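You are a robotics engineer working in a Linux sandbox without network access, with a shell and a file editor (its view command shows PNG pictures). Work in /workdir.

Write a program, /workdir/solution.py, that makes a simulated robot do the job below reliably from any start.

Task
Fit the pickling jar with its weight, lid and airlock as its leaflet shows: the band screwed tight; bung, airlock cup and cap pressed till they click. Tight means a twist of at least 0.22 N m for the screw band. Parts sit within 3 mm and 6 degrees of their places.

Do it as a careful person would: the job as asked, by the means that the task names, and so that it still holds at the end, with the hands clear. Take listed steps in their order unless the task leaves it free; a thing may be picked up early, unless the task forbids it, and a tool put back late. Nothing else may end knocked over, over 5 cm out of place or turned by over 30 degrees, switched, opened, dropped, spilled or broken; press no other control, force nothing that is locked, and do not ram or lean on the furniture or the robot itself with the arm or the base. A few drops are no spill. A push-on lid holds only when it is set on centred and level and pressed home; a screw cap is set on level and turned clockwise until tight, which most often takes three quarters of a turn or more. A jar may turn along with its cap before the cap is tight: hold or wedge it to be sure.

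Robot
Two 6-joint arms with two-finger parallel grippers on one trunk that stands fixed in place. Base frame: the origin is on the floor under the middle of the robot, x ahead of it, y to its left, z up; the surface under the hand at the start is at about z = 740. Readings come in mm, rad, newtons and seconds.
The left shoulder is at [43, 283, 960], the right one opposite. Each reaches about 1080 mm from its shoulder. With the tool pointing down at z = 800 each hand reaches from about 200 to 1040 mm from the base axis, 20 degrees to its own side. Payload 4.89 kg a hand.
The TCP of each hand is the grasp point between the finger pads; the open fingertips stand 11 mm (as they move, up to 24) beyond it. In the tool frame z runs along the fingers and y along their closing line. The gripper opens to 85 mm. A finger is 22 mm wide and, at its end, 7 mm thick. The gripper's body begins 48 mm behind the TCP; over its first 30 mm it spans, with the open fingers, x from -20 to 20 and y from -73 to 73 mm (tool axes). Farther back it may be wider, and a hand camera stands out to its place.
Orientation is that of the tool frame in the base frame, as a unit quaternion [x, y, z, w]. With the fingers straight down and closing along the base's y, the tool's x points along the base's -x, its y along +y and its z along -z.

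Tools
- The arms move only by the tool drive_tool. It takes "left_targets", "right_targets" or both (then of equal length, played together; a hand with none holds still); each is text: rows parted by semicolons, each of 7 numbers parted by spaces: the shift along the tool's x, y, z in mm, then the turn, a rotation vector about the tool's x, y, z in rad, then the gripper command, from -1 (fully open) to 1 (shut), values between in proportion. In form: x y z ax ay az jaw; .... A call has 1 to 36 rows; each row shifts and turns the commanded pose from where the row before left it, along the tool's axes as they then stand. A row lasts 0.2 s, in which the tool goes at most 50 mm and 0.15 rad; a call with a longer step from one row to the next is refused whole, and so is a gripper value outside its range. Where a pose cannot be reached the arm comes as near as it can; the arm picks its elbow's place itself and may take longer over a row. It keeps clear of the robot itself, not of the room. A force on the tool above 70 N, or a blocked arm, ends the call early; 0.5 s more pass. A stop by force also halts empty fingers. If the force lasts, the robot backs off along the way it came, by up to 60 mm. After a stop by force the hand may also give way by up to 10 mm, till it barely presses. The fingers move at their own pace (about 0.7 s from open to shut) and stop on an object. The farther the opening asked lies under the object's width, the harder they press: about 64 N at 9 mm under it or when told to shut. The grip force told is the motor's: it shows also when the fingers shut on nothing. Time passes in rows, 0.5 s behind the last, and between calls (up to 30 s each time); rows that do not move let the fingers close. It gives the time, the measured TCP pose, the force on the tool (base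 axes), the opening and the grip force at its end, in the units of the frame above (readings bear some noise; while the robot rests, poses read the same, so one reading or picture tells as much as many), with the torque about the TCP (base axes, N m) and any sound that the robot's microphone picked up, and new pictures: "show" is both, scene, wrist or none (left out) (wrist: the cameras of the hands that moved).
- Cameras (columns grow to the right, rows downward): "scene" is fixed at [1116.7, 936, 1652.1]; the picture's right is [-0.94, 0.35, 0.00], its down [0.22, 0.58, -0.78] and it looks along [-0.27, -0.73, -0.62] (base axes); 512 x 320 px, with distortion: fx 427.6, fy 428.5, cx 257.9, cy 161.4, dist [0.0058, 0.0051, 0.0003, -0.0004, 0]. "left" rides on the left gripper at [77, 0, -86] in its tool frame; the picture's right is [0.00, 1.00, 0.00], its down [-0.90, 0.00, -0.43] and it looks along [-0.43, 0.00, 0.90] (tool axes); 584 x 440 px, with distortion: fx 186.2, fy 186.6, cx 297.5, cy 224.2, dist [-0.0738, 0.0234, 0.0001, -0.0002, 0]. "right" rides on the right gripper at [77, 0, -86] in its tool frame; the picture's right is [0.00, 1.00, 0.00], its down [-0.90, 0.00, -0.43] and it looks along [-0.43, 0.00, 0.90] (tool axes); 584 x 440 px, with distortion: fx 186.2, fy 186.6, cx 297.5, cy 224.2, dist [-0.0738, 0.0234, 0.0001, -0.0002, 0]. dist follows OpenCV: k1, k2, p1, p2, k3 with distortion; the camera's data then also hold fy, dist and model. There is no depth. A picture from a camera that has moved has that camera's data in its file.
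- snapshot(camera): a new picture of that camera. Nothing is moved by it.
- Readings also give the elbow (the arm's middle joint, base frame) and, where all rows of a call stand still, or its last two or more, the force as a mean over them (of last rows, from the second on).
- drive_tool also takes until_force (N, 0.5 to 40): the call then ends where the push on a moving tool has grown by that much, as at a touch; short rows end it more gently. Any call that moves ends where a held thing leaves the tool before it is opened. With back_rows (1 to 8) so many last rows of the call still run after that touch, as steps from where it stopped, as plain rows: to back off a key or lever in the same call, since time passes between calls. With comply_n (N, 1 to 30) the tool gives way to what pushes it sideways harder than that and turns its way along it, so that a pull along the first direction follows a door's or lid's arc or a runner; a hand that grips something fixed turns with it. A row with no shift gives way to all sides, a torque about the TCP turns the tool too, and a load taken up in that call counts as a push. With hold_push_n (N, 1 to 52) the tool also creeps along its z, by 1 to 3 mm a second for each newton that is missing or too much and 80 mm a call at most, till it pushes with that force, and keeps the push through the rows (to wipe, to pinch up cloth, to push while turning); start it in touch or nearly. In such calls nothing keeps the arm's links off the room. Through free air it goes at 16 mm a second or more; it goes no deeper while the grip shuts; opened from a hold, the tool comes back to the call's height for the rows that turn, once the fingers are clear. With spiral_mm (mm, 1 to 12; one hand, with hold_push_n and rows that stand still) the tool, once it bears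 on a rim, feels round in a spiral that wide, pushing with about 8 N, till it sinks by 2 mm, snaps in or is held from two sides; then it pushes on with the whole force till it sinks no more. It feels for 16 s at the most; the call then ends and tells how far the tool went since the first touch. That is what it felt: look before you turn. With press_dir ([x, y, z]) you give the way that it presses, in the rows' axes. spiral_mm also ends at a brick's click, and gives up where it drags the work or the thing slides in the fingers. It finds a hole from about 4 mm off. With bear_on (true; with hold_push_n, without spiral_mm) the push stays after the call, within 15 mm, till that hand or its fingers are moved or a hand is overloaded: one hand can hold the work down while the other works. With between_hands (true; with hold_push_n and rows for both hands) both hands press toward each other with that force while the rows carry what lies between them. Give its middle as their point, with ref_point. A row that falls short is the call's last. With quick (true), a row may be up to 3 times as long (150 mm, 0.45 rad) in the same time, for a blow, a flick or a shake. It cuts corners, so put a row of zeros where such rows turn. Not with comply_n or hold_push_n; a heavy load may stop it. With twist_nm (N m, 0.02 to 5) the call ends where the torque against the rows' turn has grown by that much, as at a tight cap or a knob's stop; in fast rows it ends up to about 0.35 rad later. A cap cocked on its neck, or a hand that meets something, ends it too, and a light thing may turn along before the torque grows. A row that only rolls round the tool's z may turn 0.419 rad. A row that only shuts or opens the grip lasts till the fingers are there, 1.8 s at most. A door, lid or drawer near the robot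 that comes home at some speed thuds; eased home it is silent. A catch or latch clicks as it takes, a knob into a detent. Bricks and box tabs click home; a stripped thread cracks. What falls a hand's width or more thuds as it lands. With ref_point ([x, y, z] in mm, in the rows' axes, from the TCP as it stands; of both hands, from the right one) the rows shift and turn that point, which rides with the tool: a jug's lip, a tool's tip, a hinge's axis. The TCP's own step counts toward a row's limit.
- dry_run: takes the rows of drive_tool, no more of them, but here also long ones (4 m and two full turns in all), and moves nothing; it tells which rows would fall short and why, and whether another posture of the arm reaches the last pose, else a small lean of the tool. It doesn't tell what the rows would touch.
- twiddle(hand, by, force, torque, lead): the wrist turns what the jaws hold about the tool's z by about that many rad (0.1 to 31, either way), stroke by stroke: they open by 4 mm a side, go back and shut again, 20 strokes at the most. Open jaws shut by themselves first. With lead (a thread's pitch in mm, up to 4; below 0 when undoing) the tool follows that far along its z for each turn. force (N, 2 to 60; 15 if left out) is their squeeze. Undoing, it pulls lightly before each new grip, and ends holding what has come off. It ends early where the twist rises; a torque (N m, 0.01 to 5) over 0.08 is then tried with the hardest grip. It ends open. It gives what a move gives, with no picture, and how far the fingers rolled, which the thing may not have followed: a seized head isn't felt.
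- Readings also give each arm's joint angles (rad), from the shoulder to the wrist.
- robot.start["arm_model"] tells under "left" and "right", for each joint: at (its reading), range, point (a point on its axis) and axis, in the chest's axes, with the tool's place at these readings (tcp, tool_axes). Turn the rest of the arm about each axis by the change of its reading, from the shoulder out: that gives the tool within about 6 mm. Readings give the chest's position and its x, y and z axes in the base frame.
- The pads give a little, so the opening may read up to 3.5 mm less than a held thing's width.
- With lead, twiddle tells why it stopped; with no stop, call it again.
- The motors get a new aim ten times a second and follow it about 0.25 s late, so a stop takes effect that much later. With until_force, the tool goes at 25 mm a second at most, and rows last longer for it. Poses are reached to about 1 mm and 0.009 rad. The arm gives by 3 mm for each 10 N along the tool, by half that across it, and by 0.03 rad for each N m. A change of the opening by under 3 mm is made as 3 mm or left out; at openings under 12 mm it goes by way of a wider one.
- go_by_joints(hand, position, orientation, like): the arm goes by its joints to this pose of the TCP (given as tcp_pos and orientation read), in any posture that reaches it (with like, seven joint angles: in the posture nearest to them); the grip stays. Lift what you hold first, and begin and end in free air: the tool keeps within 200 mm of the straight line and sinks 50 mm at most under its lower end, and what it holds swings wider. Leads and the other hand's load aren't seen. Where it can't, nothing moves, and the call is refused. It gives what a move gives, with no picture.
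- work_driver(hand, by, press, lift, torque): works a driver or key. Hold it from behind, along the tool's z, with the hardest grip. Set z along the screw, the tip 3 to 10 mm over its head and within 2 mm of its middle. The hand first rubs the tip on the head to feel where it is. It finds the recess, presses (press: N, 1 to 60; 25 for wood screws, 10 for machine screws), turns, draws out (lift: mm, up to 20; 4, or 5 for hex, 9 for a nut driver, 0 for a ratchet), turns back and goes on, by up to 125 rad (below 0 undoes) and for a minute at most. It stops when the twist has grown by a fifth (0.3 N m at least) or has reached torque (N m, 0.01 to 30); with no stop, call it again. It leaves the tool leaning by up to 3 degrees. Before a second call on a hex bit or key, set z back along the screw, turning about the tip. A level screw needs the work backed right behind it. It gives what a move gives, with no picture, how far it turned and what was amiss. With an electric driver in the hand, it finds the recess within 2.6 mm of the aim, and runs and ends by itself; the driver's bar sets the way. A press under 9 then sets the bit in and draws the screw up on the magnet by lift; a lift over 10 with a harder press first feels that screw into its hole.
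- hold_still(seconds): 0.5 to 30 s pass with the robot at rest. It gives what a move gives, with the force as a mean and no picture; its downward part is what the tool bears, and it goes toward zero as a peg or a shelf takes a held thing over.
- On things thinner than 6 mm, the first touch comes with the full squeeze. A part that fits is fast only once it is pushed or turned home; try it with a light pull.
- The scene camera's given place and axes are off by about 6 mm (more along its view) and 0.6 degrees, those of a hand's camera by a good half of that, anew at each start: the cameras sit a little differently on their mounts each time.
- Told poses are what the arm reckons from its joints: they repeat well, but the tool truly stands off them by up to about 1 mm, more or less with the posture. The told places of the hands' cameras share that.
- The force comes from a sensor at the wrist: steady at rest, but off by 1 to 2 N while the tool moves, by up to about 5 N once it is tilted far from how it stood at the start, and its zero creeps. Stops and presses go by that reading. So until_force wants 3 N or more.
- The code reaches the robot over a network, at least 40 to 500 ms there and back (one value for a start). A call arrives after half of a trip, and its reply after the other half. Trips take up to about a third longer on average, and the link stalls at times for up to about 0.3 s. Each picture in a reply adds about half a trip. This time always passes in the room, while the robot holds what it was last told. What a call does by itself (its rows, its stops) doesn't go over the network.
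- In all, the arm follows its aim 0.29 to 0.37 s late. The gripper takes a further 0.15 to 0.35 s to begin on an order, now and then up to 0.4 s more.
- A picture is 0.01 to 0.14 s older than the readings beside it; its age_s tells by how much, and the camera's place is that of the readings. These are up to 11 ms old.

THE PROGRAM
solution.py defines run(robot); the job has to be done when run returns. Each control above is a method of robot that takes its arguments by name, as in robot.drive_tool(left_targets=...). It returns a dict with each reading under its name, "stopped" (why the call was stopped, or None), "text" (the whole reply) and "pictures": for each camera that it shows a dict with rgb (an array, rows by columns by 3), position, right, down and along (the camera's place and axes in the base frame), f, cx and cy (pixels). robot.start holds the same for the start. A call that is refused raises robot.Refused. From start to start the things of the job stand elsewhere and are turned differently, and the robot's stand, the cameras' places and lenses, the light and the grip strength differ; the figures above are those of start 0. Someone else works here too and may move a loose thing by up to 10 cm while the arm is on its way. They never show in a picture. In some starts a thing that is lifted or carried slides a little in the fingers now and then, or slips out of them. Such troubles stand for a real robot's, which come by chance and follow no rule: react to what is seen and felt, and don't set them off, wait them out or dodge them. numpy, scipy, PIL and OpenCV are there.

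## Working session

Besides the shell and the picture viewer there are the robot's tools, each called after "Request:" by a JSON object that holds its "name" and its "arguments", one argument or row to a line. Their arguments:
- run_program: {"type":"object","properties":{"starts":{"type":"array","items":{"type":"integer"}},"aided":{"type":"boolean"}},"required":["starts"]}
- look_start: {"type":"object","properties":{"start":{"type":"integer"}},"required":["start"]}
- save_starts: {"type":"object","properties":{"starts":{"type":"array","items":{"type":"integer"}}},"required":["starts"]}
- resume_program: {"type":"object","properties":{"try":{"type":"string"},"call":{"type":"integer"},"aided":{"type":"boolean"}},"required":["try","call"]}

Start 0 reads:
time_s: 0.0
left_tcp_pos: [510.8, 230.3, 1101.8]
left_orientation: [0.0, 1.0, 0.0, 0.0]
left_wrist_force: [0.0, 0.0, 0.0]
left_torque: [0.0, 0.0, 0.0]
left_grip_width: 85.3
left_grip_force: 0.0
left_joint angles: [0.12, -0.045, 0.0, 1.721, 1.674, 1.571, 0.12]
left_elbow: [39.8, 414.8, 1385.0]
right_tcp_pos: [532.3, -267.0, 1071.1]
right_orientation: [-0.001, 1.0, 0.0, 0.001]
right_wrist_force: [0.0, 0.0, 0.0]
right_torque: [0.0, 0.0, 0.0]
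right_grip_width: 85.3
right_grip_force: 0.1
right_joint angles: [0.04, -0.017, 0.0, 1.773, 1.756, 1.571, 0.038]
right_elbow: [52.0, -413.0, 1385.2]
chest position: [0.0, -0.2, 959.9]
chest axes: [[1.0, 0.0, 0.0], [0.0, 1.0, 0.0], [0.0, 0.0, 1.0]]
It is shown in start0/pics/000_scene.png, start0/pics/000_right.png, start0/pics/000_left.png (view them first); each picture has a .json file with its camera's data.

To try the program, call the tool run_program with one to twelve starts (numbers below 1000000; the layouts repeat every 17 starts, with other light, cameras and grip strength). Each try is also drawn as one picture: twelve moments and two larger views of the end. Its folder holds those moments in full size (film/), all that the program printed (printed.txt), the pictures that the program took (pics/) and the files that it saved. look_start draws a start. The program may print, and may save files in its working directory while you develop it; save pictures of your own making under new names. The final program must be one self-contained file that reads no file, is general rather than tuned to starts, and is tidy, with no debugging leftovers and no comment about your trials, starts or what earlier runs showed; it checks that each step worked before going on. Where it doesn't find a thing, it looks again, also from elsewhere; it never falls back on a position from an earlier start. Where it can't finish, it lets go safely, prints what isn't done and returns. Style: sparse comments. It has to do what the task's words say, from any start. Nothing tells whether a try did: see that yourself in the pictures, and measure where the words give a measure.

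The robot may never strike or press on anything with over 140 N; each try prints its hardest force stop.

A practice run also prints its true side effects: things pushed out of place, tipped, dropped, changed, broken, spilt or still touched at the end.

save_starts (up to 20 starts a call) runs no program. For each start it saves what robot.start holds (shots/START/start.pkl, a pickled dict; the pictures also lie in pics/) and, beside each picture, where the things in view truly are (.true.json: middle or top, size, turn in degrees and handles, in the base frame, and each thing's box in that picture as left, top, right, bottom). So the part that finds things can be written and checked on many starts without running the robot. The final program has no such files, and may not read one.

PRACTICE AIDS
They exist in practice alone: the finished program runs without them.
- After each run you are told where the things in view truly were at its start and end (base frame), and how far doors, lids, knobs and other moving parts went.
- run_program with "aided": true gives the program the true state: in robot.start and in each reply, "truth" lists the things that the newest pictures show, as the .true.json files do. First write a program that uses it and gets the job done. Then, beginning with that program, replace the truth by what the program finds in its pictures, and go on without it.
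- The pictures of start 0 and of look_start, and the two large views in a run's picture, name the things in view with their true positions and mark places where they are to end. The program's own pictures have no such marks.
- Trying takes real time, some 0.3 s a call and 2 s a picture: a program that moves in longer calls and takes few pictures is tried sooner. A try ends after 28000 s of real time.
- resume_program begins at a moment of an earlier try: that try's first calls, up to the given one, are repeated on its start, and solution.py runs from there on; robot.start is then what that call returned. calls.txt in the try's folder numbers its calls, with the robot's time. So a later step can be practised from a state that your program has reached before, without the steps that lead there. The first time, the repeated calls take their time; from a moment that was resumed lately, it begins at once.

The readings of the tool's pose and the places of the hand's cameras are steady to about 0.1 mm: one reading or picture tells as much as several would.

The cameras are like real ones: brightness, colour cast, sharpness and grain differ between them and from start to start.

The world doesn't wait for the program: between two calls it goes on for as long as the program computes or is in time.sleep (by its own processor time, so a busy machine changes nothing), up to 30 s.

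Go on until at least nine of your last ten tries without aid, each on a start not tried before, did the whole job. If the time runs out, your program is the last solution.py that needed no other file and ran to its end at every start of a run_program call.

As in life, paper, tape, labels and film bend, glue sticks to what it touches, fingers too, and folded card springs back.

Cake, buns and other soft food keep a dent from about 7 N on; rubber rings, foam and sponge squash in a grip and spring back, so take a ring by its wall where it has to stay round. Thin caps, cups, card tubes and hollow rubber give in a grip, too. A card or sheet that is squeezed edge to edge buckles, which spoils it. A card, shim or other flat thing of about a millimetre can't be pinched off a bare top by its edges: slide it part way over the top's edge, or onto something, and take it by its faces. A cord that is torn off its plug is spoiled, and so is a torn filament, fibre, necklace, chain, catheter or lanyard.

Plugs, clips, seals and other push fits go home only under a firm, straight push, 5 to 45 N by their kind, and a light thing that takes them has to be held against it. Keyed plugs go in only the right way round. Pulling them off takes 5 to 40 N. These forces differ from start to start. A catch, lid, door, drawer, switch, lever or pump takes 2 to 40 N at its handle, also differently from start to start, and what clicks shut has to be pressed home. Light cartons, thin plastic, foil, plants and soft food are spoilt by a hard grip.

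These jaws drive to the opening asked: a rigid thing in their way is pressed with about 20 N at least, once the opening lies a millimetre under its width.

```bash
cd /workdir; ls -laR . | head -50; nproc; free -g; python3 -c "import numpy, scipy, cv2, PIL; print(numpy.__version__, scipy.__version__, cv2.__version__, PIL.__version__)"; cat start0/pics/*.json
```

```text
.:
total 16
drwxr-xr-x  4 agent agent 4096 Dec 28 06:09 .
drwxr-xr-x 22 root  root  4096 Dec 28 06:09 ..
drwxr-xr-x  2 agent agent 4096 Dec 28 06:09 pics
drwxr-xr-x  3 agent agent 4096 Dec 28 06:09 start0

./pics:
total 8
drwxr-xr-x 2 agent agent 4096 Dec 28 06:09 .
drwxr-xr-x 4 agent agent 4096 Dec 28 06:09 ..

./start0:
total 12
drwxr-xr-x 3 agent agent 4096 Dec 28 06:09 .
drwxr-xr-x 4 agent agent 4096 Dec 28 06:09 ..
drwxr-xr-x 2 agent agent 4096 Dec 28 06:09 pics

./start0/pics:
total 916
drwxr-xr-x 2 agent agent   4096 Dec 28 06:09 .
drwxr-xr-x 3 agent agent   4096 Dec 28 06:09 ..
-rw-r--r-- 1 agent agent    274 Jan  1  1970 000_left.json
-rw-r--r-- 1 agent agent 326070 Jan  1  1970 000_left.png
-rw-r--r-- 1 agent agent    275 Jan  1  1970 000_right.json
-rw-r--r-- 1 agent agent 319767 Jan  1  1970 000_right.png
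-rw-r--r-- 1 agent agent    275 Jan  1  1970 000_scene.json
-rw-r--r-- 1 agent agent 265193 Jan  1  1970 000_scene.png
2
               total        used        free      shared  buff/cache   available
Mem:               3           0           3           0           0           3
Swap:              0           0           0
2.3.5 1.16.1 4.12.0 12.3.0
{"position": [433.7, 230.3, 1188.5], "right": [0.0024, 1.0, -0.0012], "down": [0.9032, -0.0016, 0.4292], "along": [0.4292, -0.0021, -0.9032], "f": 186.2, "cx": 297.5, "cy": 224.2, "fy": 186.6, "dist": [-0.0738, 0.0234, 0.0001, -0.0002, 0], "model": "radial", "age_s": 0.093}{"position": [455.9, -266.2, 1158.1], "right": [0.0009, 1.0, -0.0008], "down": [0.9027, -0.0005, 0.4303], "along": [0.4303, -0.0012, -0.9027], "f": 186.2, "cx": 297.5, "cy": 224.2, "fy": 186.6, "dist": [-0.0738, 0.0234, 0.0001, -0.0002, 0], "model": "radial", "age_s": 0.095}{"position": [1116.7, 936.0, 1652.1], "right": [-0.9379, 0.3469, 0.0], "down": [0.2156, 0.5829, -0.7834], "along": [-0.2718, -0.7348, -0.6215], "f": 427.6, "cx": 257.9, "cy": 161.4, "fy": 428.5, "dist": [0.0058, 0.0051, 0.0003, -0.0004, 0], "model": "radial", "age_s": 0.104}
```

View /workdir/start0/pics/000_scene.png

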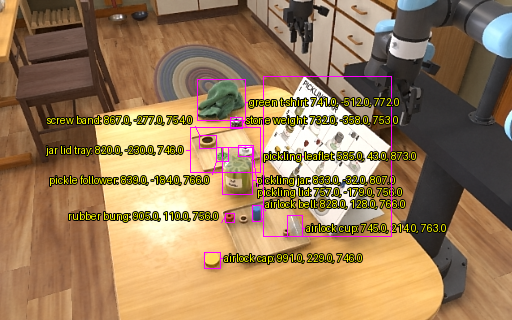

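View /workdir/start0/pics/000_right.png

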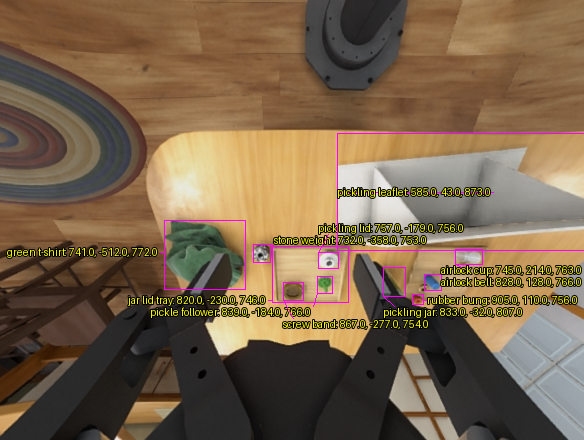

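View /workdir/start0/pics/000_left.png

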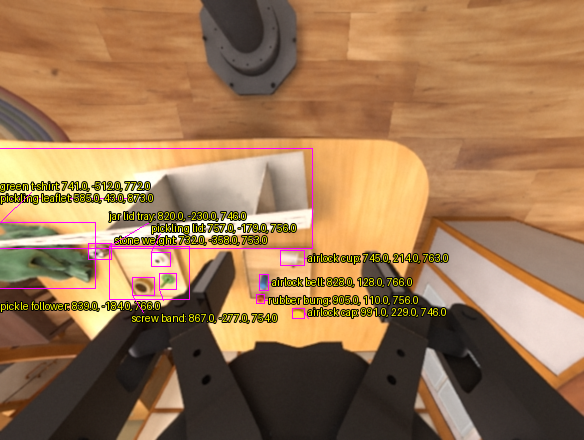

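Request:
{"name": "save_starts", "arguments": {
  "starts": [0,1,2,3,4,5,6,7,8,9,10,11,12,13,14,15,16]
}}

```text
shots/0: start.pkl, pics/000_scene.true.json, pics/000_right.true.json, pics/000_left.true.json
shots/1: start.pkl, pics/000_scene.true.json, pics/000_right.true.json, pics/000_left.true.json
shots/2: start.pkl, pics/000_scene.true.json, pics/000_right.true.json, pics/000_left.true.json
shots/3: start.pkl, pics/000_scene.true.json, pics/000_right.true.json, pics/000_left.true.json
shots/4: start.pkl, pics/000_scene.true.json, pics/000_right.true.json, pics/000_left.true.json
shots/5: start.pkl, pics/000_scene.true.json, pics/000_right.true.json, pics/000_left.true.json
shots/6: start.pkl, pics/000_scene.true.json, pics/000_right.true.json, pics/000_left.true.json
shots/7: start.pkl, pics/000_scene.true.json, pics/000_right.true.json, pics/000_left.true.json
shots/8: start.pkl, pics/000_scene.true.json, pics/000_right.true.json, pics/000_left.true.json
shots/9: start.pkl, pics/000_scene.true.json, pics/000_right.true.json, pics/000_left.true.json
shots/10: start.pkl, pics/000_scene.true.json, pics/000_right.true.json, pics/000_left.true.json
shots/11: start.pkl, pics/000_scene.true.json, pics/000_right.true.json, pics/000_left.true.json
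shots/12: start.pkl, pics/000_scene.true.json, pics/000_right.true.json, pics/000_left.true.json
shots/13: start.pkl, pics/000_scene.true.json, pics/000_right.true.json, pics/000_left.true.json
shots/14: start.pkl, pics/000_scene.true.json, pics/000_right.true.json, pics/000_left.true.json
shots/15: start.pkl, pics/000_scene.true.json, pics/000_right.true.json, pics/000_left.true.json
shots/16: start.pkl, pics/000_scene.true.json, pics/000_right.true.json, pics/000_left.true.json
```

```bash
cd /workdir; ls -R shots/0; cat shots/0/pics/000_scene.true.json; python3 -c "
import pickle
d=pickle.load(open('shots/0/start.pkl','rb'))
for k,v in d.items():
    if k=='pictures':
        for c,p in v.items(): print(c,{a:(b.shape if hasattr(b,'shape') and b.ndim==3 else b) for a,b in p.items()})
    else: print(k,repr(v))
"
```

```text
shots/0:
pics
start.pkl

shots/0/pics:
000_left.json
000_left.png
000_left.true.json
000_right.json
000_right.png
000_right.true.json
000_scene.json
000_scene.png
000_scene.true.json
{"time_s": 0.0, "things": [{"name": "pickling jar", "centre": [833.0, -32.0, 807.0], "size": [90.0, 90.0, 135.0], "yaw": 142.0, "tilt": 0, "foot_top_z": [740.0, 875.0], "box": [222, 147, 252, 194]}, {"name": "pickle follower", "centre": [839.0, -184.0, 766.0], "size": [44.0, 44.0, 41.0], "yaw": -67.0, "tilt": 0, "foot_top_z": [746.0, 787.0], "box": [216, 147, 228, 161]}, {"name": "stone weight", "centre": [732.0, -358.0, 753.0], "size": [42.0, 42.0, 26.0], "yaw": 22.0, "tilt": 0, "foot_top_z": [740.0, 766.0], "box": [230, 117, 242, 128]}, {"name": "pickling lid", "centre": [757.0, -179.0, 756.0], "size": [53.0, 53.0, 21.0], "yaw": 157.0, "tilt": 0, "foot_top_z": [746.0, 767.0], "box": [238, 145, 253, 156]}, {"name": "airlock bell", "centre": [828.0, 128.0, 766.0], "size":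 [24.0, 24.0, 41.0], "yaw": -126.0, "tilt": 0, "foot_top_z": [746.0, 787.0], "box": [252, 205, 261, 221]}, {"name": "screw band", "centre": [867.0, -277.0, 754.0], "size": [59.0, 59.0, 16.0], "yaw": 0.0, "tilt": 0, "foot_top_z": [746.0, 762.0], "box": [199, 135, 216, 148]}, {"name": "rubber bung", "centre": [905.0, 110.0, 756.0], "size": [25.0, 25.0, 21.0], "yaw": 129.0, "tilt": 0, "foot_top_z": [746.0, 767.0], "box": [225, 213, 234, 222]}, {"name": "airlock cup", "centre": [745.0, 214.0, 763.0], "size": [34.0, 34.0, 66.0], "yaw": -10.0, "tilt": 90, "foot_top_z": [743.0, 783.0], "box": [287, 215, 302, 236]}, {"name": "airlock cap", "centre": [991.0, 229.0, 746.0], "size": [40.0, 40.0, 13.0], "yaw": -130.0, "tilt": 0, "foot_top_z": [740.0, 753.0], "box": [204, 252, 220, 268]}, {"name": "pickling leaflet", "centre": [585.0, 43.0, 873.0], "size": [420.0, 193.0, 265.0], "yaw": 96.0, "tilt": 0, "foot_top_z": [740.0, 1005.0], "box": [263, 76, 391, 236]}, {"name": "jar lid tray", "centre": [820.0, -230.0, 746.0], "size": [200.0, 200.0, 12.0], "yaw": 90.0, "tilt": 0, "foot_top_z": [740.0, 752.0], "box": [190, 127, 260, 172]}, {"name": "green t-shirt", "centre": [741.0, -512.0, 772.0], "corners": [[785.0, -413.0, 742.0], [641.0, -583.0, 743.0], [690.0, -613.0, 744.0], [858.0, -465.0, 748.0]], "top_z": 851.0, "own_corners": [[745.0, -591.0, 741.0], [737.0, -519.0, 741.0], [839.0, -463.0, 741.0], [664.0, -567.0, 741.0]], "lies_open": 0.21, "neck": [763.0, -428.0, 745.0], "box": [197, 79, 245, 120]}]}stopped None
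text 'time_s: 0.0\nleft_tcp_pos: [510.8, 230.3, 1101.8]\nleft_orientation: [0.0, 1.0, 0.0, 0.0]\nleft_wrist_force: [0.0, 0.0, 0.0]\nleft_torque: [0.0, 0.0, 0.0]\nleft_grip_width: 85.3\nleft_grip_force: 0.0\nleft_joint angles: [0.12, -0.045, 0.0, 1.721, 1.674, 1.571, 0.12]\nleft_elbow: [39.8, 414.8, 1385.0]\nright_tcp_pos: [532.3, -267.0, 1071.1]\nright_orientation: [-0.001, 1.0, 0.0, 0.001]\nright_wrist_force: [0.0, 0.0, 0.0]\nright_torque: [0.0, 0.0, 0.0]\nright_grip_width: 85.3\nright_grip_force: 0.1\nright_joint angles: [0.04, -0.017, 0.0, 1.773, 1.756, 1.571, 0.038]\nright_elbow: [52.0, -413.0, 1385.2]\nchest position: [0.0, -0.2, 959.9]\nchest axes: [[1.0, 0.0, 0.0], [0.0, 1.0, 0.0], [0.0, 0.0, 1.0]]'
time_s 0.0
left_tcp_pos [510.8, 230.3, 1101.8]
left_orientation [0.0, 1.0, 0.0, 0.0]
left_wrist_force [0.0, 0.0, 0.0]
left_torque [0.0, 0.0, 0.0]
left_grip_width 85.3
left_grip_force 0.0
left_joint angles [0.12, -0.045, 0.0, 1.721, 1.674, 1.571, 0.12]
left_elbow [39.8, 414.8, 1385.0]
right_tcp_pos [532.3, -267.0, 1071.1]
right_orientation [-0.001, 1.0, 0.0, 0.001]
right_wrist_force [0.0, 0.0, 0.0]
right_torque [0.0, 0.0, 0.0]
right_grip_width 85.3
right_grip_force 0.1
right_joint angles [0.04, -0.017, 0.0, 1.773, 1.756, 1.571, 0.038]
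right_elbow [52.0, -413.0, 1385.2]
chest position [0.0, -0.2, 959.9]
chest axes [[1.0, 0.0, 0.0], [0.0, 1.0, 0.0], [0.0, 0.0, 1.0]]
scene {'position': array([1116.7,  936. , 1652.1]), 'right': array([-0.9379,  0.3469,  0.    ]), 'down': array([ 0.2156,  0.5829, -0.7834]), 'along': array([-0.2718, -0.7348, -0.6215]), 'f': 427.6, 'cx': 257.9, 'cy': 161.4, 'fy': 428.5, 'dist': array([ 0.0058,  0.0051,  0.0003, -0.0004,  0.    ]), 'model': 'radial', 'age_s': 0.104, 'rgb': (320, 512, 3)}
right {'position': array([ 455.9, -266.2, 1158.1]), 'right': array([ 9.e-04,  1.e+00, -8.e-04]), 'down': array([ 9.027e-01, -5.000e-04,  4.303e-01]), 'along': array([ 0.4303, -0.0012, -0.9027]), 'f': 186.2, 'cx': 297.5, 'cy': 224.2, 'fy': 186.6, 'dist': array([-0.0738,  0.0234,  0.0001, -0.0002,  0.    ]), 'model': 'radial', 'age_s': 0.095, 'rgb': (440, 584, 3)}
left {'position': array([ 433.7,  230.3, 1188.5]), 'right': array([ 0.0024,  1.    , -0.0012]), 'down': array([ 0.9032, -0.0016,  0.4292]), 'along': array([ 0.4292, -0.0021, -0.9032]), 'f': 186.2, 'cx': 297.5, 'cy': 224.2, 'fy': 186.6, 'dist': array([-0.0738,  0.0234,  0.0001, -0.0002,  0.    ]), 'model': 'radial', 'age_s': 0.093, 'rgb': (440, 584, 3)}
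arm_model {'left': {'at': [0.12078, -0.0459, 0.0, 1.72055, 1.67412, 1.57027, 0.1206], 'range': [[-2.96706, 2.96706], [-1.65806, 1.95477], [0.0, 0.0], [0.03491, 2.86234], [-1.15192, 4.76475], [-2.96706, 2.96706], [-3.05433, 3.05433]], 'point': [[60.0, 420.0, 0.0], [43.4, 283.0, 0.0], [43.4, 283.0, 0.0], [39.8, 415.4, 424.6], [426.8, 368.5, 384.0], [411.5, 242.4, 384.0], [510.8, 230.3, 283.9]], 'axis': [[0.0, 0.0, -1.0], [0.1204, 0.9927, 0.0], [0.0, 0.0, 0.0], [0.1204, 0.9927, 0.0], [-0.1204, -0.9927, 0.0], [0.9927, -0.1204, -0.0005], [0.0005, 0.0004, 1.0]], 'slides': [False, False, False, False, False, False, False], 'tcp': [510.7, 230.2, 141.9], 'tool_axes': [[-1.0, 0.0001, 0.0005], [0.0001, 1.0, -0.0004], [-0.0005, -0.0004, -1.0]]}, 'right': {'at': [0.04014, -0.01763, 0.0, 1.77291, 1.75632, 1.57097, 0.0391], 'range': [[-2.96706, 2.96706], [-1.65806, 1.95477], [0.0, 0.0], [0.03491, 2.86234], [-1.15192, 4.76475], [-2.96706, 2.96706], [-3.05433, 3.05433]], 'point': [[60.0, -420.0, 0.0], [54.5, -282.1, 0.0], [54.5, -282.1, 0.0], [52.3, -413.3, 424.9], [437.3, -397.9, 353.0], [432.2, -271.0, 353.0], [532.2, -267.0, 253.2]], 'axis': [[0.0, 0.0, 1.0], [-0.0401, 0.9992, 0.0], [0.0, 0.0, 0.0], [-0.0401, 0.9992, 0.0], [0.0401, -0.9992, 0.0], [-0.9992, -0.0401, -0.0012], [0.0012, -0.0002, -1.0]], 'slides': [False, False, False, False, False, False, False], 'tcp': [532.4, -267.0, 111.1], 'tool_axes': [[-1.0, -0.0009, -0.0012], [-0.0009, 1.0, -0.0002], [0.0012, -0.0002, -1.0]]}}
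```

```bash
cd /workdir; mkdir -p v; python3 -c "
from PIL import Image
im=Image.open('shots/0/pics/000_scene.png').crop((160,60,420,290)).resize((1300,1150),Image.LANCZOS); im.save('v/a.png')
ims=[Image.open(f'shots/{i}/pics/000_scene.png') for i in range(17)]
for k in range(2):
    M=Image.new('RGB',(512*3,320*3))
    for j,im in enumerate(ims[k*9:k*9+9]): M.paste(im,(512*(j%3),320*(j//3)))
    M.save(f'v/m{k}.png')
"
python3 - <<'E'
import json
for i in range(17):
    T={}
    for c in ['scene','left','right']:
        for t in json.load(open(f'/workdir/shots/{i}/pics/000_{c}.true.json'))['things']: T[t['name']]=t
    print('---',i, json.load(open(f'/workdir/shots/{i}/pics/000_scene.json'))['position'])
    for n,t in T.items(): print('  ',n,t['centre'],t.get('size'),t.get('yaw'),t.get('tilt'),t.get('foot_top_z'),{k:v for k,v in t.items() if k not in 'name centre size yaw tilt foot_top_z box corners own_corners neck'.split()})
E
```

```text
--- 0 [1116.7, 936.0, 1652.1]
   pickling jar [833.0, -32.0, 807.0] [90.0, 90.0, 135.0] 142.0 0 [740.0, 875.0] {}
   pickle follower [839.0, -184.0, 766.0] [44.0, 44.0, 41.0] -67.0 0 [746.0, 787.0] {}
   stone weight [732.0, -358.0, 753.0] [42.0, 42.0, 26.0] 22.0 0 [740.0, 766.0] {}
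   pickling lid [757.0, -179.0, 756.0] [53.0, 53.0, 21.0] 157.0 0 [746.0, 767.0] {}
   airlock bell [828.0, 128.0, 766.0] [24.0, 24.0, 41.0] -126.0 0 [746.0, 787.0] {}
   screw band [867.0, -277.0, 754.0] [59.0, 59.0, 16.0] 0.0 0 [746.0, 762.0] {}
   rubber bung [905.0, 110.0, 756.0] [25.0, 25.0, 21.0] 129.0 0 [746.0, 767.0] {}
   airlock cup [745.0, 214.0, 763.0] [34.0, 34.0, 66.0] -10.0 90 [743.0, 783.0] {}
   airlock cap [991.0, 229.0, 746.0] [40.0, 40.0, 13.0] -130.0 0 [740.0, 753.0] {}
   pickling leaflet [585.0, 43.0, 873.0] [420.0, 193.0, 265.0] 96.0 0 [740.0, 1005.0] {}
   jar lid tray [820.0, -230.0, 746.0] [200.0, 200.0, 12.0] 90.0 0 [740.0, 752.0] {}
   green t-shirt [741.0, -512.0, 772.0] None None None None {'top_z': 851.0, 'lies_open': 0.21}
--- 1 [1046.5, 503.1, 1424.8]
   pickling jar [682.0, -64.0, 807.0] [90.0, 90.0, 135.0] -108.0 0 [740.0, 875.0] {}
   pickle follower [788.0, -213.0, 766.0] [44.0, 44.0, 41.0] -56.0 0 [746.0, 787.0] {}
   stone weight [677.0, -352.0, 759.0] [42.0, 42.0, 26.0] -142.0 0 [746.0, 772.0] {}
   pickling lid [673.0, -233.0, 756.0] [53.0, 53.0, 21.0] 90.0 0 [746.0, 767.0] {}
   airlock bell [641.0, 76.0, 766.0] [24.0, 24.0, 41.0] -152.0 0 [746.0, 787.0] {}
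   screw band [767.0, -327.0, 754.0] [59.0, 59.0, 16.0] 0.0 0 [746.0, 762.0] {}
   rubber bung [706.0, 97.0, 756.0] [25.0, 25.0, 21.0] 132.0 0 [746.0, 767.0] {}
   airlock cup [715.0, 183.0, 763.0] [34.0, 34.0, 66.0] 57.0 90 [746.0, 780.0] {}
   airlock cap [869.0, 173.0, 746.0] [40.0, 40.0, 13.0] 13.0 0 [740.0, 753.0] {}
   pickling leaflet [475.0, -79.0, 873.0] [420.0, 193.0, 265.0] 94.0 0 [740.0, 1005.0] {}
   jar lid tray [720.0, -280.0, 746.0] [200.0, 200.0, 12.0] 90.0 0 [740.0, 752.0] {}
   airlock tray [720.0, 120.0, 751.0] [200.0, 200.0, 23.0] 90.0 0 [740.0, 763.0] {}
   green t-shirt [641.0, -562.0, 772.0] None None None None {'top_z': 851.0, 'lies_open': 0.21}
--- 2 [997.6, 415.7, 1582.8]
   pickling jar [606.0, -75.0, 807.0] [90.0, 90.0, 135.0] 173.0 0 [740.0, 875.0] {}
   pickle follower [693.0, -214.0, 766.0] [44.0, 44.0, 41.0] 23.0 0 [746.0, 787.0] {}
   stone weight [685.0, -428.0, 753.0] [42.0, 42.0, 26.0] -109.0 0 [740.0, 766.0] {}
   pickling lid [623.0, -233.0, 756.0] [53.0, 53.0, 21.0] 90.0 0 [746.0, 767.0] {}
   airlock bell [592.0, 115.0, 766.0] [24.0, 24.0, 41.0] -47.0 0 [746.0, 787.0] {}
   screw band [717.0, -327.0, 754.0] [59.0, 59.0, 16.0] 0.0 0 [746.0, 762.0] {}
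   rubber bung [658.0, 87.0, 756.0] [25.0, 25.0, 21.0] -88.0 0 [746.0, 767.0] {}
   airlock cup [635.0, 179.0, 763.0] [34.0, 34.0, 66.0] -1.0 90 [746.0, 780.0] {}
   airlock cap [754.0, 250.0, 746.0] [40.0, 40.0, 13.0] 171.0 0 [740.0, 753.0] {}
   jar lid tray [670.0, -280.0, 746.0] [200.0, 200.0, 12.0] 90.0 0 [740.0, 752.0] {}
   green t-shirt [591.0, -562.0, 772.0] None None None None {'top_z': 851.0, 'lies_open': 0.21}
   airlock tray [658.0, 105.0, 751.0] [200.0, 200.0, 23.0] 96.0 0 [740.0, 763.0] {}
   pickling leaflet [414.0, -51.0, 873.0] [420.0, 193.0, 265.0] 87.0 0 [740.0, 1005.0] {}
--- 3 [1173.8, -548.7, 1436.0]
   pickling jar [726.0, 82.0, 807.0] [90.0, 90.0, 135.0] 121.0 0 [740.0, 875.0] {}
   pickle follower [767.0, -83.0, 766.0] [44.0, 44.0, 41.0] 90.0 0 [746.0, 787.0] {}
   stone weight [680.0, -275.0, 753.0] [42.0, 42.0, 26.0] 160.0 0 [740.0, 766.0] {}
   pickling lid [673.0, -83.0, 756.0] [53.0, 53.0, 21.0] 90.0 0 [746.0, 767.0] {}
   airlock bell [766.0, 262.0, 766.0] [24.0, 24.0, 41.0] -22.0 0 [746.0, 787.0] {}
   screw band [767.0, -177.0, 754.0] [59.0, 59.0, 16.0] 0.0 0 [746.0, 762.0] {}
   rubber bung [715.0, 235.0, 756.0] [25.0, 25.0, 21.0] -178.0 0 [746.0, 767.0] {}
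   airlock cup [592.0, 481.0, 757.0] [34.0, 34.0, 66.0] -77.0 90 [739.0, 775.0] {}
   airlock cap [775.0, 342.0, 752.0] [40.0, 40.0, 13.0] 83.0 0 [746.0, 759.0] {}
   airlock tray [720.0, 270.0, 751.0] [200.0, 200.0, 23.0] 90.0 0 [740.0, 763.0] {}
   pickling leaflet [483.0, 10.0, 873.0] [420.0, 193.0, 265.0] 89.0 0 [740.0, 1005.0] {}
   jar lid tray [720.0, -130.0, 746.0] [200.0, 200.0, 12.0] 90.0 0 [740.0, 752.0] {}
   green t-shirt [641.0, -412.0, 772.0] None None None None {'top_z': 851.0, 'lies_open': 0.21}
--- 4 [1100.4, 598.4, 1533.9]
   pickling jar [747.0, -3.0, 807.0] [90.0, 90.0, 135.0] -1.0 0 [740.0, 875.0] {}
   pickle follower [881.0, -123.0, 766.0] [44.0, 44.0, 41.0] -149.0 0 [746.0, 787.0] {}
   stone weight [791.0, -254.0, 759.0] [42.0, 42.0, 26.0] 110.0 0 [746.0, 772.0] {}
   pickling lid [773.0, -133.0, 756.0] [53.0, 53.0, 21.0] 90.0 0 [746.0, 767.0] {}
   airlock bell [828.0, 263.0, 766.0] [24.0, 24.0, 41.0] 130.0 0 [746.0, 787.0] {}
   screw band [867.0, -227.0, 754.0] [59.0, 59.0, 16.0] 0.0 0 [746.0, 762.0] {}
   rubber bung [784.0, 217.0, 756.0] [25.0, 25.0, 21.0] -159.0 0 [746.0, 767.0] {}
   airlock cup [966.0, 166.0, 757.0] [34.0, 34.0, 66.0] -6.0 90 [737.0, 777.0] {}
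   airlock cap [923.0, 360.0, 746.0] [40.0, 40.0, 13.0] -117.0 0 [740.0, 753.0] {}
   pickling leaflet [576.0, 19.0, 873.0] [420.0, 193.0, 265.0] 94.0 0 [740.0, 1005.0] {}
   airlock tray [825.0, 212.0, 751.0] [200.0, 200.0, 23.0] 89.0 0 [740.0, 763.0] {}
   jar lid tray [820.0, -180.0, 746.0] [200.0, 200.0, 12.0] 90.0 0 [740.0, 752.0] {}
--- 5 [1090.3, -581.4, 1510.7]
   pickling jar [619.0, -12.0, 807.0] [90.0, 90.0, 135.0] -116.0 0 [740.0, 875.0] {}
   pickle follower [739.0, -166.0, 766.0] [44.0, 44.0, 41.0] 165.0 0 [746.0, 787.0] {}
   stone weight [633.0, -373.0, 753.0] [42.0, 42.0, 26.0] 66.0 0 [740.0, 766.0] {}
   pickling lid [637.0, -181.0, 756.0] [53.0, 53.0, 21.0] 99.0 0 [746.0, 767.0] {}
   airlock bell [644.0, 132.0, 766.0] [24.0, 24.0, 41.0] 33.0 0 [746.0, 787.0] {}
   screw band [717.0, -277.0, 754.0] [59.0, 59.0, 16.0] 0.0 0 [746.0, 762.0] {}
   rubber bung [689.0, 118.0, 756.0] [25.0, 25.0, 21.0] -99.0 0 [746.0, 767.0] {}
   airlock cup [621.0, 203.0, 779.0] [34.0, 34.0, 66.0] 0.0 0 [746.0, 812.0] {}
   airlock cap [749.0, 318.0, 746.0] [40.0, 40.0, 13.0] -178.0 0 [740.0, 753.0] {}
   pickling leaflet [407.0, -111.0, 873.0] [420.0, 193.0, 265.0] 91.0 0 [740.0, 1005.0] {}
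   airlock tray [670.0, 170.0, 751.0] [200.0, 200.0, 23.0] 90.0 0 [740.0, 763.0] {}
   jar lid tray [670.0, -230.0, 746.0] [200.0, 200.0, 12.0] 90.0 0 [740.0, 752.0] {}
   green t-shirt [591.0, -512.0, 772.0] None None None None {'top_z': 851.0, 'lies_open': 0.21}
--- 6 [1093.1, 394.0, 1628.4]
   pickling jar [651.0, -41.0, 807.0] [90.0, 90.0, 135.0] 64.0 0 [740.0, 875.0] {}
   pickle follower [789.0, -157.0, 766.0] [44.0, 44.0, 41.0] 9.0 0 [746.0, 787.0] {}
   stone weight [693.0, -246.0, 759.0] [42.0, 42.0, 26.0] 90.0 0 [746.0, 772.0] {}
   pickling lid [673.0, -183.0, 756.0] [53.0, 53.0, 21.0] 90.0 0 [746.0, 767.0] {}
   airlock bell [674.0, 152.0, 766.0] [24.0, 24.0, 41.0] -53.0 0 [746.0, 787.0] {}
   screw band [767.0, -277.0, 754.0] [59.0, 59.0, 16.0] 0.0 0 [746.0, 762.0] {}
   rubber bung [735.0, 160.0, 756.0] [25.0, 25.0, 21.0] -15.0 0 [746.0, 767.0] {}
   airlock cup [628.0, 234.0, 779.0] [34.0, 34.0, 66.0] 48.0 0 [746.0, 812.0] {}
   airlock cap [796.0, 204.0, 752.0] [40.0, 40.0, 13.0] 17.0 0 [746.0, 759.0] {}
   pickling leaflet [464.0, -67.0, 873.0] [420.0, 193.0, 265.0] 90.0 0 [740.0, 1005.0] {}
   jar lid tray [720.0, -230.0, 746.0] [200.0, 200.0, 12.0] 90.0 0 [740.0, 752.0] {}
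   airlock tray [723.0, 169.0, 751.0] [200.0, 200.0, 23.0] 94.0 0 [740.0, 763.0] {}
--- 7 [1416.5, 426.1, 1445.9]
   pickling jar [824.0, 8.0, 807.0] [90.0, 90.0, 135.0] 72.0 0 [740.0, 875.0] {}
   pickle follower [867.0, -133.0, 766.0] [44.0, 44.0, 41.0] 90.0 0 [746.0, 787.0] {}
   stone weight [722.0, -333.0, 753.0] [42.0, 42.0, 26.0] 1.0 0 [740.0, 766.0] {}
   pickling lid [773.0, -133.0, 756.0] [53.0, 53.0, 21.0] 90.0 0 [746.0, 767.0] {}
   airlock bell [754.0, 253.0, 766.0] [24.0, 24.0, 41.0] -122.0 0 [746.0, 787.0] {}
   screw band [797.0, -216.0, 754.0] [59.0, 59.0, 16.0] -144.0 0 [746.0, 762.0] {}
   rubber bung [928.0, 199.0, 750.0] [25.0, 25.0, 21.0] -59.0 0 [740.0, 761.0] {}
   airlock cup [861.0, 185.0, 779.0] [34.0, 34.0, 66.0] -1.0 0 [746.0, 812.0] {}
   airlock cap [1080.0, 251.0, 746.0] [40.0, 40.0, 13.0] -18.0 0 [740.0, 753.0] {}
   pickling leaflet [576.0, -61.0, 873.0] [420.0, 193.0, 265.0] 84.0 0 [740.0, 1005.0] {}
   airlock tray [814.0, 230.0, 751.0] [200.0, 200.0, 23.0] 90.0 0 [740.0, 763.0] {}
--- 8 [1160.0, -957.5, 1577.3]
   pickling jar [731.0, 8.0, 807.0] [90.0, 90.0, 135.0] 36.0 0 [740.0, 875.0] {}
   pickle follower [817.0, -133.0, 766.0] [44.0, 44.0, 41.0] 90.0 0 [746.0, 787.0] {}
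   stone weight [742.0, -207.0, 759.0] [42.0, 42.0, 26.0] -174.0 0 [746.0, 772.0] {}
   pickling lid [723.0, -133.0, 756.0] [53.0, 53.0, 21.0] 90.0 0 [746.0, 767.0] {}
   airlock bell [783.0, 294.0, 766.0] [24.0, 24.0, 41.0] 161.0 0 [746.0, 787.0] {}
   screw band [750.0, -322.0, 748.0] [59.0, 59.0, 16.0] -7.0 0 [740.0, 756.0] {}
   rubber bung [812.0, 111.0, 751.0] [25.0, 25.0, 21.0] -147.0 8 [739.0, 764.0] {}
   airlock cup [706.0, 206.0, 763.0] [34.0, 34.0, 66.0] -20.0 90 [746.0, 780.0] {}
   airlock cap [805.0, 383.0, 746.0] [40.0, 40.0, 13.0] 30.0 0 [740.0, 753.0] {}
   airlock tray [770.0, 220.0, 751.0] [200.0, 200.0, 23.0] 90.0 0 [740.0, 763.0] {}
   pickling leaflet [524.0, 5.0, 873.0] [420.0, 193.0, 265.0] 89.0 0 [740.0, 1005.0] {}
   jar lid tray [770.0, -180.0, 746.0] [200.0, 200.0, 12.0] 90.0 0 [740.0, 752.0] {}
--- 9 [1251.9, -464.8, 1503.0]
   pickling jar [830.0, 107.0, 807.0] [90.0, 90.0, 135.0] 180.0 0 [740.0, 875.0] {}
   pickle follower [867.0, -83.0, 766.0] [44.0, 44.0, 41.0] 90.0 0 [746.0, 787.0] {}
   stone weight [774.0, -271.0, 753.0] [42.0, 42.0, 26.0] -136.0 0 [740.0, 766.0] {}
   pickling lid [773.0, -83.0, 756.0] [53.0, 53.0, 21.0] 90.0 0 [746.0, 767.0] {}
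   airlock bell [841.0, 227.0, 766.0] [24.0, 24.0, 41.0] -108.0 0 [746.0, 787.0] {}
   screw band [800.0, -168.0, 754.0] [59.0, 59.0, 16.0] -55.0 0 [746.0, 762.0] {}
   rubber bung [907.0, 252.0, 756.0] [25.0, 25.0, 21.0] -80.0 0 [746.0, 767.0] {}
   airlock cup [679.0, 240.0, 757.0] [34.0, 34.0, 66.0] -179.0 90 [737.0, 777.0] {}
   airlock cap [865.0, 429.0, 746.0] [40.0, 40.0, 13.0] 35.0 0 [740.0, 753.0] {}
   pickling leaflet [570.0, 159.0, 873.0] [420.0, 193.0, 265.0] 91.0 0 [740.0, 1005.0] {}
   jar lid tray [820.0, -130.0, 746.0] [200.0, 200.0, 12.0] 90.0 0 [740.0, 752.0] {}
   green t-shirt [741.0, -412.0, 772.0] None None None None {'top_z': 851.0, 'lies_open': 0.21}
   airlock tray [820.0, 270.0, 751.0] [200.0, 200.0, 23.0] 90.0 0 [740.0, 763.0] {}
--- 10 [1225.0, -464.5, 1463.5]
   pickling jar [762.0, -29.0, 807.0] [90.0, 90.0, 135.0] 154.0 0 [740.0, 875.0] {}
   pickle follower [798.0, -183.0, 766.0] [44.0, 44.0, 41.0] -61.0 0 [746.0, 787.0] {}
   stone weight [733.0, -292.0, 759.0] [42.0, 42.0, 26.0] 175.0 0 [746.0, 772.0] {}
   pickling lid [723.0, -183.0, 756.0] [53.0, 53.0, 21.0] 90.0 0 [746.0, 767.0] {}
   airlock bell [738.0, 182.0, 766.0] [24.0, 24.0, 41.0] -98.0 0 [746.0, 787.0] {}
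   screw band [817.0, -277.0, 754.0] [59.0, 59.0, 16.0] 0.0 0 [746.0, 762.0] {}
   rubber bung [690.0, 220.0, 756.0] [25.0, 25.0, 21.0] 36.0 0 [746.0, 767.0] {}
   airlock cup [895.0, 166.0, 757.0] [34.0, 34.0, 66.0] -4.0 90 [733.0, 781.0] {}
   airlock cap [810.0, 203.0, 752.0] [40.0, 40.0, 13.0] -34.0 0 [746.0, 759.0] {}
   pickling leaflet [534.0, 17.0, 873.0] [420.0, 193.0, 265.0] 90.0 0 [740.0, 1005.0] {}
   jar lid tray [770.0, -230.0, 746.0] [200.0, 200.0, 12.0] 90.0 0 [740.0, 752.0] {}
   airlock tray [770.0, 185.0, 751.0] [200.0, 200.0, 23.0] 89.0 0 [740.0, 763.0] {}
--- 11 [1088.8, -572.3, 1564.0]
   pickling jar [740.0, -27.0, 807.0] [90.0, 90.0, 135.0] 68.0 0 [740.0, 875.0] {}
   pickle follower [817.0, -183.0, 766.0] [44.0, 44.0, 41.0] 90.0 0 [746.0, 787.0] {}
   stone weight [762.0, -274.0, 759.0] [42.0, 42.0, 26.0] 167.0 0 [746.0, 772.0] {}
   pickling lid [723.0, -183.0, 756.0] [53.0, 53.0, 21.0] 90.0 0 [746.0, 767.0] {}
   airlock bell [659.0, 278.0, 760.0] [24.0, 24.0, 41.0] -89.0 0 [740.0, 781.0] {}
   screw band [704.0, -362.0, 748.0] [59.0, 59.0, 16.0] 1.0 0 [740.0, 756.0] {}
   rubber bung [813.0, 155.0, 756.0] [25.0, 25.0, 21.0] 69.0 0 [746.0, 767.0] {}
   airlock cup [697.0, 118.0, 763.0] [34.0, 34.0, 66.0] -88.0 90 [743.0, 783.0] {}
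   airlock cap [947.0, 215.0, 746.0] [40.0, 40.0, 13.0] -107.0 0 [740.0, 753.0] {}
   pickling leaflet [534.0, -131.0, 873.0] [420.0, 193.0, 265.0] 90.0 0 [740.0, 1005.0] {}
   jar lid tray [770.0, -230.0, 746.0] [200.0, 200.0, 12.0] 90.0 0 [740.0, 752.0] {}
   green t-shirt [691.0, -512.0, 772.0] None None None None {'top_z': 851.0, 'lies_open': 0.21}
   airlock tray [770.0, 170.0, 751.0] [200.0, 200.0, 23.0] 90.0 0 [740.0, 763.0] {}
--- 12 [1302.9, 811.1, 1684.3]
   pickling jar [707.0, -44.0, 807.0] [90.0, 90.0, 135.0] 70.0 0 [740.0, 875.0] {}
   pickle follower [817.0, -183.0, 766.0] [44.0, 44.0, 41.0] 90.0 0 [746.0, 787.0] {}
   stone weight [741.0, -249.0, 759.0] [42.0, 42.0, 26.0] -78.0 0 [746.0, 772.0] {}
   pickling lid [723.0, -183.0, 756.0] [53.0, 53.0, 21.0] 90.0 0 [746.0, 767.0] {}
   airlock bell [705.0, 193.0, 766.0] [24.0, 24.0, 41.0] 86.0 0 [746.0, 787.0] {}
   screw band [817.0, -277.0, 754.0] [59.0, 59.0, 16.0] 0.0 0 [746.0, 762.0] {}
   rubber bung [841.0, 93.0, 756.0] [25.0, 25.0, 21.0] -145.0 0 [746.0, 767.0] {}
   airlock cup [640.0, 61.0, 757.0] [34.0, 34.0, 66.0] -152.0 90 [735.0, 779.0] {}
   airlock cap [861.0, 309.0, 746.0] [40.0, 40.0, 13.0] 109.0 0 [740.0, 753.0] {}
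   pickling leaflet [511.0, -66.0, 873.0] [420.0, 193.0, 265.0] 89.0 0 [740.0, 1005.0] {}
   airlock tray [770.0, 170.0, 751.0] [200.0, 200.0, 23.0] 90.0 0 [740.0, 763.0] {}
   jar lid tray [770.0, -230.0, 746.0] [200.0, 200.0, 12.0] 90.0 0 [740.0, 752.0] {}
--- 13 [1089.3, 457.0, 1631.7]
   pickling jar [742.0, -3.0, 807.0] [90.0, 90.0, 135.0] -179.0 0 [740.0, 875.0] {}
   pickle follower [794.0, -109.0, 766.0] [44.0, 44.0, 41.0] -13.0 0 [746.0, 787.0] {}
   stone weight [662.0, -313.0, 753.0] [42.0, 42.0, 26.0] 126.0 0 [740.0, 766.0] {}
   pickling lid [723.0, -133.0, 756.0] [53.0, 53.0, 21.0] 90.0 0 [746.0, 767.0] {}
   airlock bell [733.0, 188.0, 766.0] [24.0, 24.0, 41.0] -145.0 0 [746.0, 787.0] {}
   screw band [817.0, -227.0, 754.0] [59.0, 59.0, 16.0] 0.0 0 [746.0, 762.0] {}
   rubber bung [726.0, 235.0, 756.0] [25.0, 25.0, 21.0] -97.0 0 [746.0, 767.0] {}
   airlock cup [700.0, 287.0, 763.0] [34.0, 34.0, 66.0] 118.0 90 [743.0, 783.0] {}
   airlock cap [824.0, 373.0, 746.0] [40.0, 40.0, 13.0] -97.0 0 [740.0, 753.0] {}
   pickling leaflet [513.0, 24.0, 873.0] [420.0, 193.0, 265.0] 90.0 0 [740.0, 1005.0] {}
   jar lid tray [770.0, -180.0, 746.0] [200.0, 200.0, 12.0] 90.0 0 [740.0, 752.0] {}
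--- 14 [1153.4, -539.1, 1547.8]
   pickling jar [841.0, -21.0, 807.0] [90.0, 90.0, 135.0] 131.0 0 [740.0, 875.0] {}
   pickle follower [867.0, -181.0, 766.0] [44.0, 44.0, 41.0] 92.0 0 [746.0, 787.0] {}
   stone weight [755.0, -304.0, 759.0] [42.0, 42.0, 26.0] -177.0 0 [746.0, 772.0] {}
   pickling lid [773.0, -184.0, 756.0] [53.0, 53.0, 21.0] 92.0 0 [746.0, 767.0] {}
   airlock bell [751.0, 172.0, 766.0] [24.0, 24.0, 41.0] 89.0 0 [746.0, 787.0] {}
   screw band [866.0, -255.0, 754.0] [59.0, 59.0, 16.0] 77.0 0 [746.0, 762.0] {}
   rubber bung [856.0, 91.0, 756.0] [25.0, 25.0, 21.0] -123.0 0 [746.0, 767.0] {}
   airlock cup [812.0, 244.0, 763.0] [34.0, 34.0, 66.0] 1.0 90 [739.0, 787.0] {}
   airlock cap [1011.0, 192.0, 746.0] [40.0, 40.0, 13.0] -33.0 0 [740.0, 753.0] {}
   pickling leaflet [566.0, -3.0, 873.0] [420.0, 193.0, 265.0] 92.0 0 [740.0, 1005.0] {}
   airlock tray [820.0, 170.0, 751.0] [200.0, 200.0, 23.0] 90.0 0 [740.0, 763.0] {}
   jar lid tray [822.0, -229.0, 746.0] [200.0, 200.0, 12.0] 92.0 0 [740.0, 752.0] {}
--- 15 [1036.4, 737.0, 1381.7]
   pickling jar [684.0, 64.0, 807.0] [90.0, 90.0, 135.0] -164.0 0 [740.0, 875.0] {}
   pickle follower [767.0, -83.0, 766.0] [44.0, 44.0, 41.0] 90.0 0 [746.0, 787.0] {}
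   stone weight [629.0, -275.0, 753.0] [42.0, 42.0, 26.0] -30.0 0 [740.0, 766.0] {}
   pickling lid [673.0, -83.0, 756.0] [53.0, 53.0, 21.0] 90.0 0 [746.0, 767.0] {}
   airlock bell [699.0, 236.0, 766.0] [24.0, 24.0, 41.0] 44.0 0 [746.0, 787.0] {}
   screw band [658.0, -179.0, 754.0] [59.0, 59.0, 16.0] 17.0 0 [746.0, 762.0] {}
   rubber bung [767.0, 223.0, 756.0] [25.0, 25.0, 21.0] 0.0 0 [746.0, 767.0] {}
   airlock cup [682.0, 288.0, 763.0] [34.0, 34.0, 66.0] -153.0 90 [746.0, 780.0] {}
   airlock cap [759.0, 286.0, 752.0] [40.0, 40.0, 13.0] 52.0 0 [746.0, 759.0] {}
   pickling leaflet [486.0, 88.0, 873.0] [420.0, 193.0, 265.0] 89.0 0 [740.0, 1005.0] {}
   jar lid tray [720.0, -130.0, 746.0] [200.0, 200.0, 12.0] 90.0 0 [740.0, 752.0] {}
   airlock tray [720.0, 270.0, 751.0] [200.0, 200.0, 23.0] 90.0 0 [740.0, 763.0] {}
   green t-shirt [641.0, -412.0, 772.0] None None None None {'top_z': 851.0, 'lies_open': 0.21}
--- 16 [919.5, -719.9, 1383.2]
   pickling jar [715.0, -100.0, 807.0] [90.0, 90.0, 135.0] 49.0 0 [740.0, 875.0] {}
   pickle follower [767.0, -233.0, 766.0] [44.0, 44.0, 41.0] 90.0 0 [746.0, 787.0] {}
   stone weight [656.0, -294.0, 759.0] [42.0, 42.0, 26.0] 91.0 0 [746.0, 772.0] {}
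   pickling lid [673.0, -233.0, 756.0] [53.0, 53.0, 21.0] 90.0 0 [746.0, 767.0] {}
   airlock bell [707.0, 104.0, 766.0] [24.0, 24.0, 41.0] 76.0 0 [746.0, 787.0] {}
   screw band [767.0, -327.0, 754.0] [59.0, 59.0, 16.0] 0.0 0 [746.0, 762.0] {}
   rubber bung [793.0, 31.0, 756.0] [25.0, 25.0, 21.0] -175.0 0 [746.0, 767.0] {}
   airlock cup [639.0, 72.0, 763.0] [34.0, 34.0, 66.0] -36.0 90 [746.0, 780.0] {}
   airlock cap [826.0, 254.0, 746.0] [40.0, 40.0, 13.0] 75.0 0 [740.0, 753.0] {}
   pickling leaflet [479.0, -75.0, 873.0] [420.0, 193.0, 265.0] 87.0 0 [740.0, 1005.0] {}
   airlock tray [712.0, 111.0, 751.0] [200.0, 200.0, 23.0] 86.0 0 [740.0, 763.0] {}
   jar lid tray [720.0, -280.0, 746.0] [200.0, 200.0, 12.0] 90.0 0 [740.0, 752.0] {}
```

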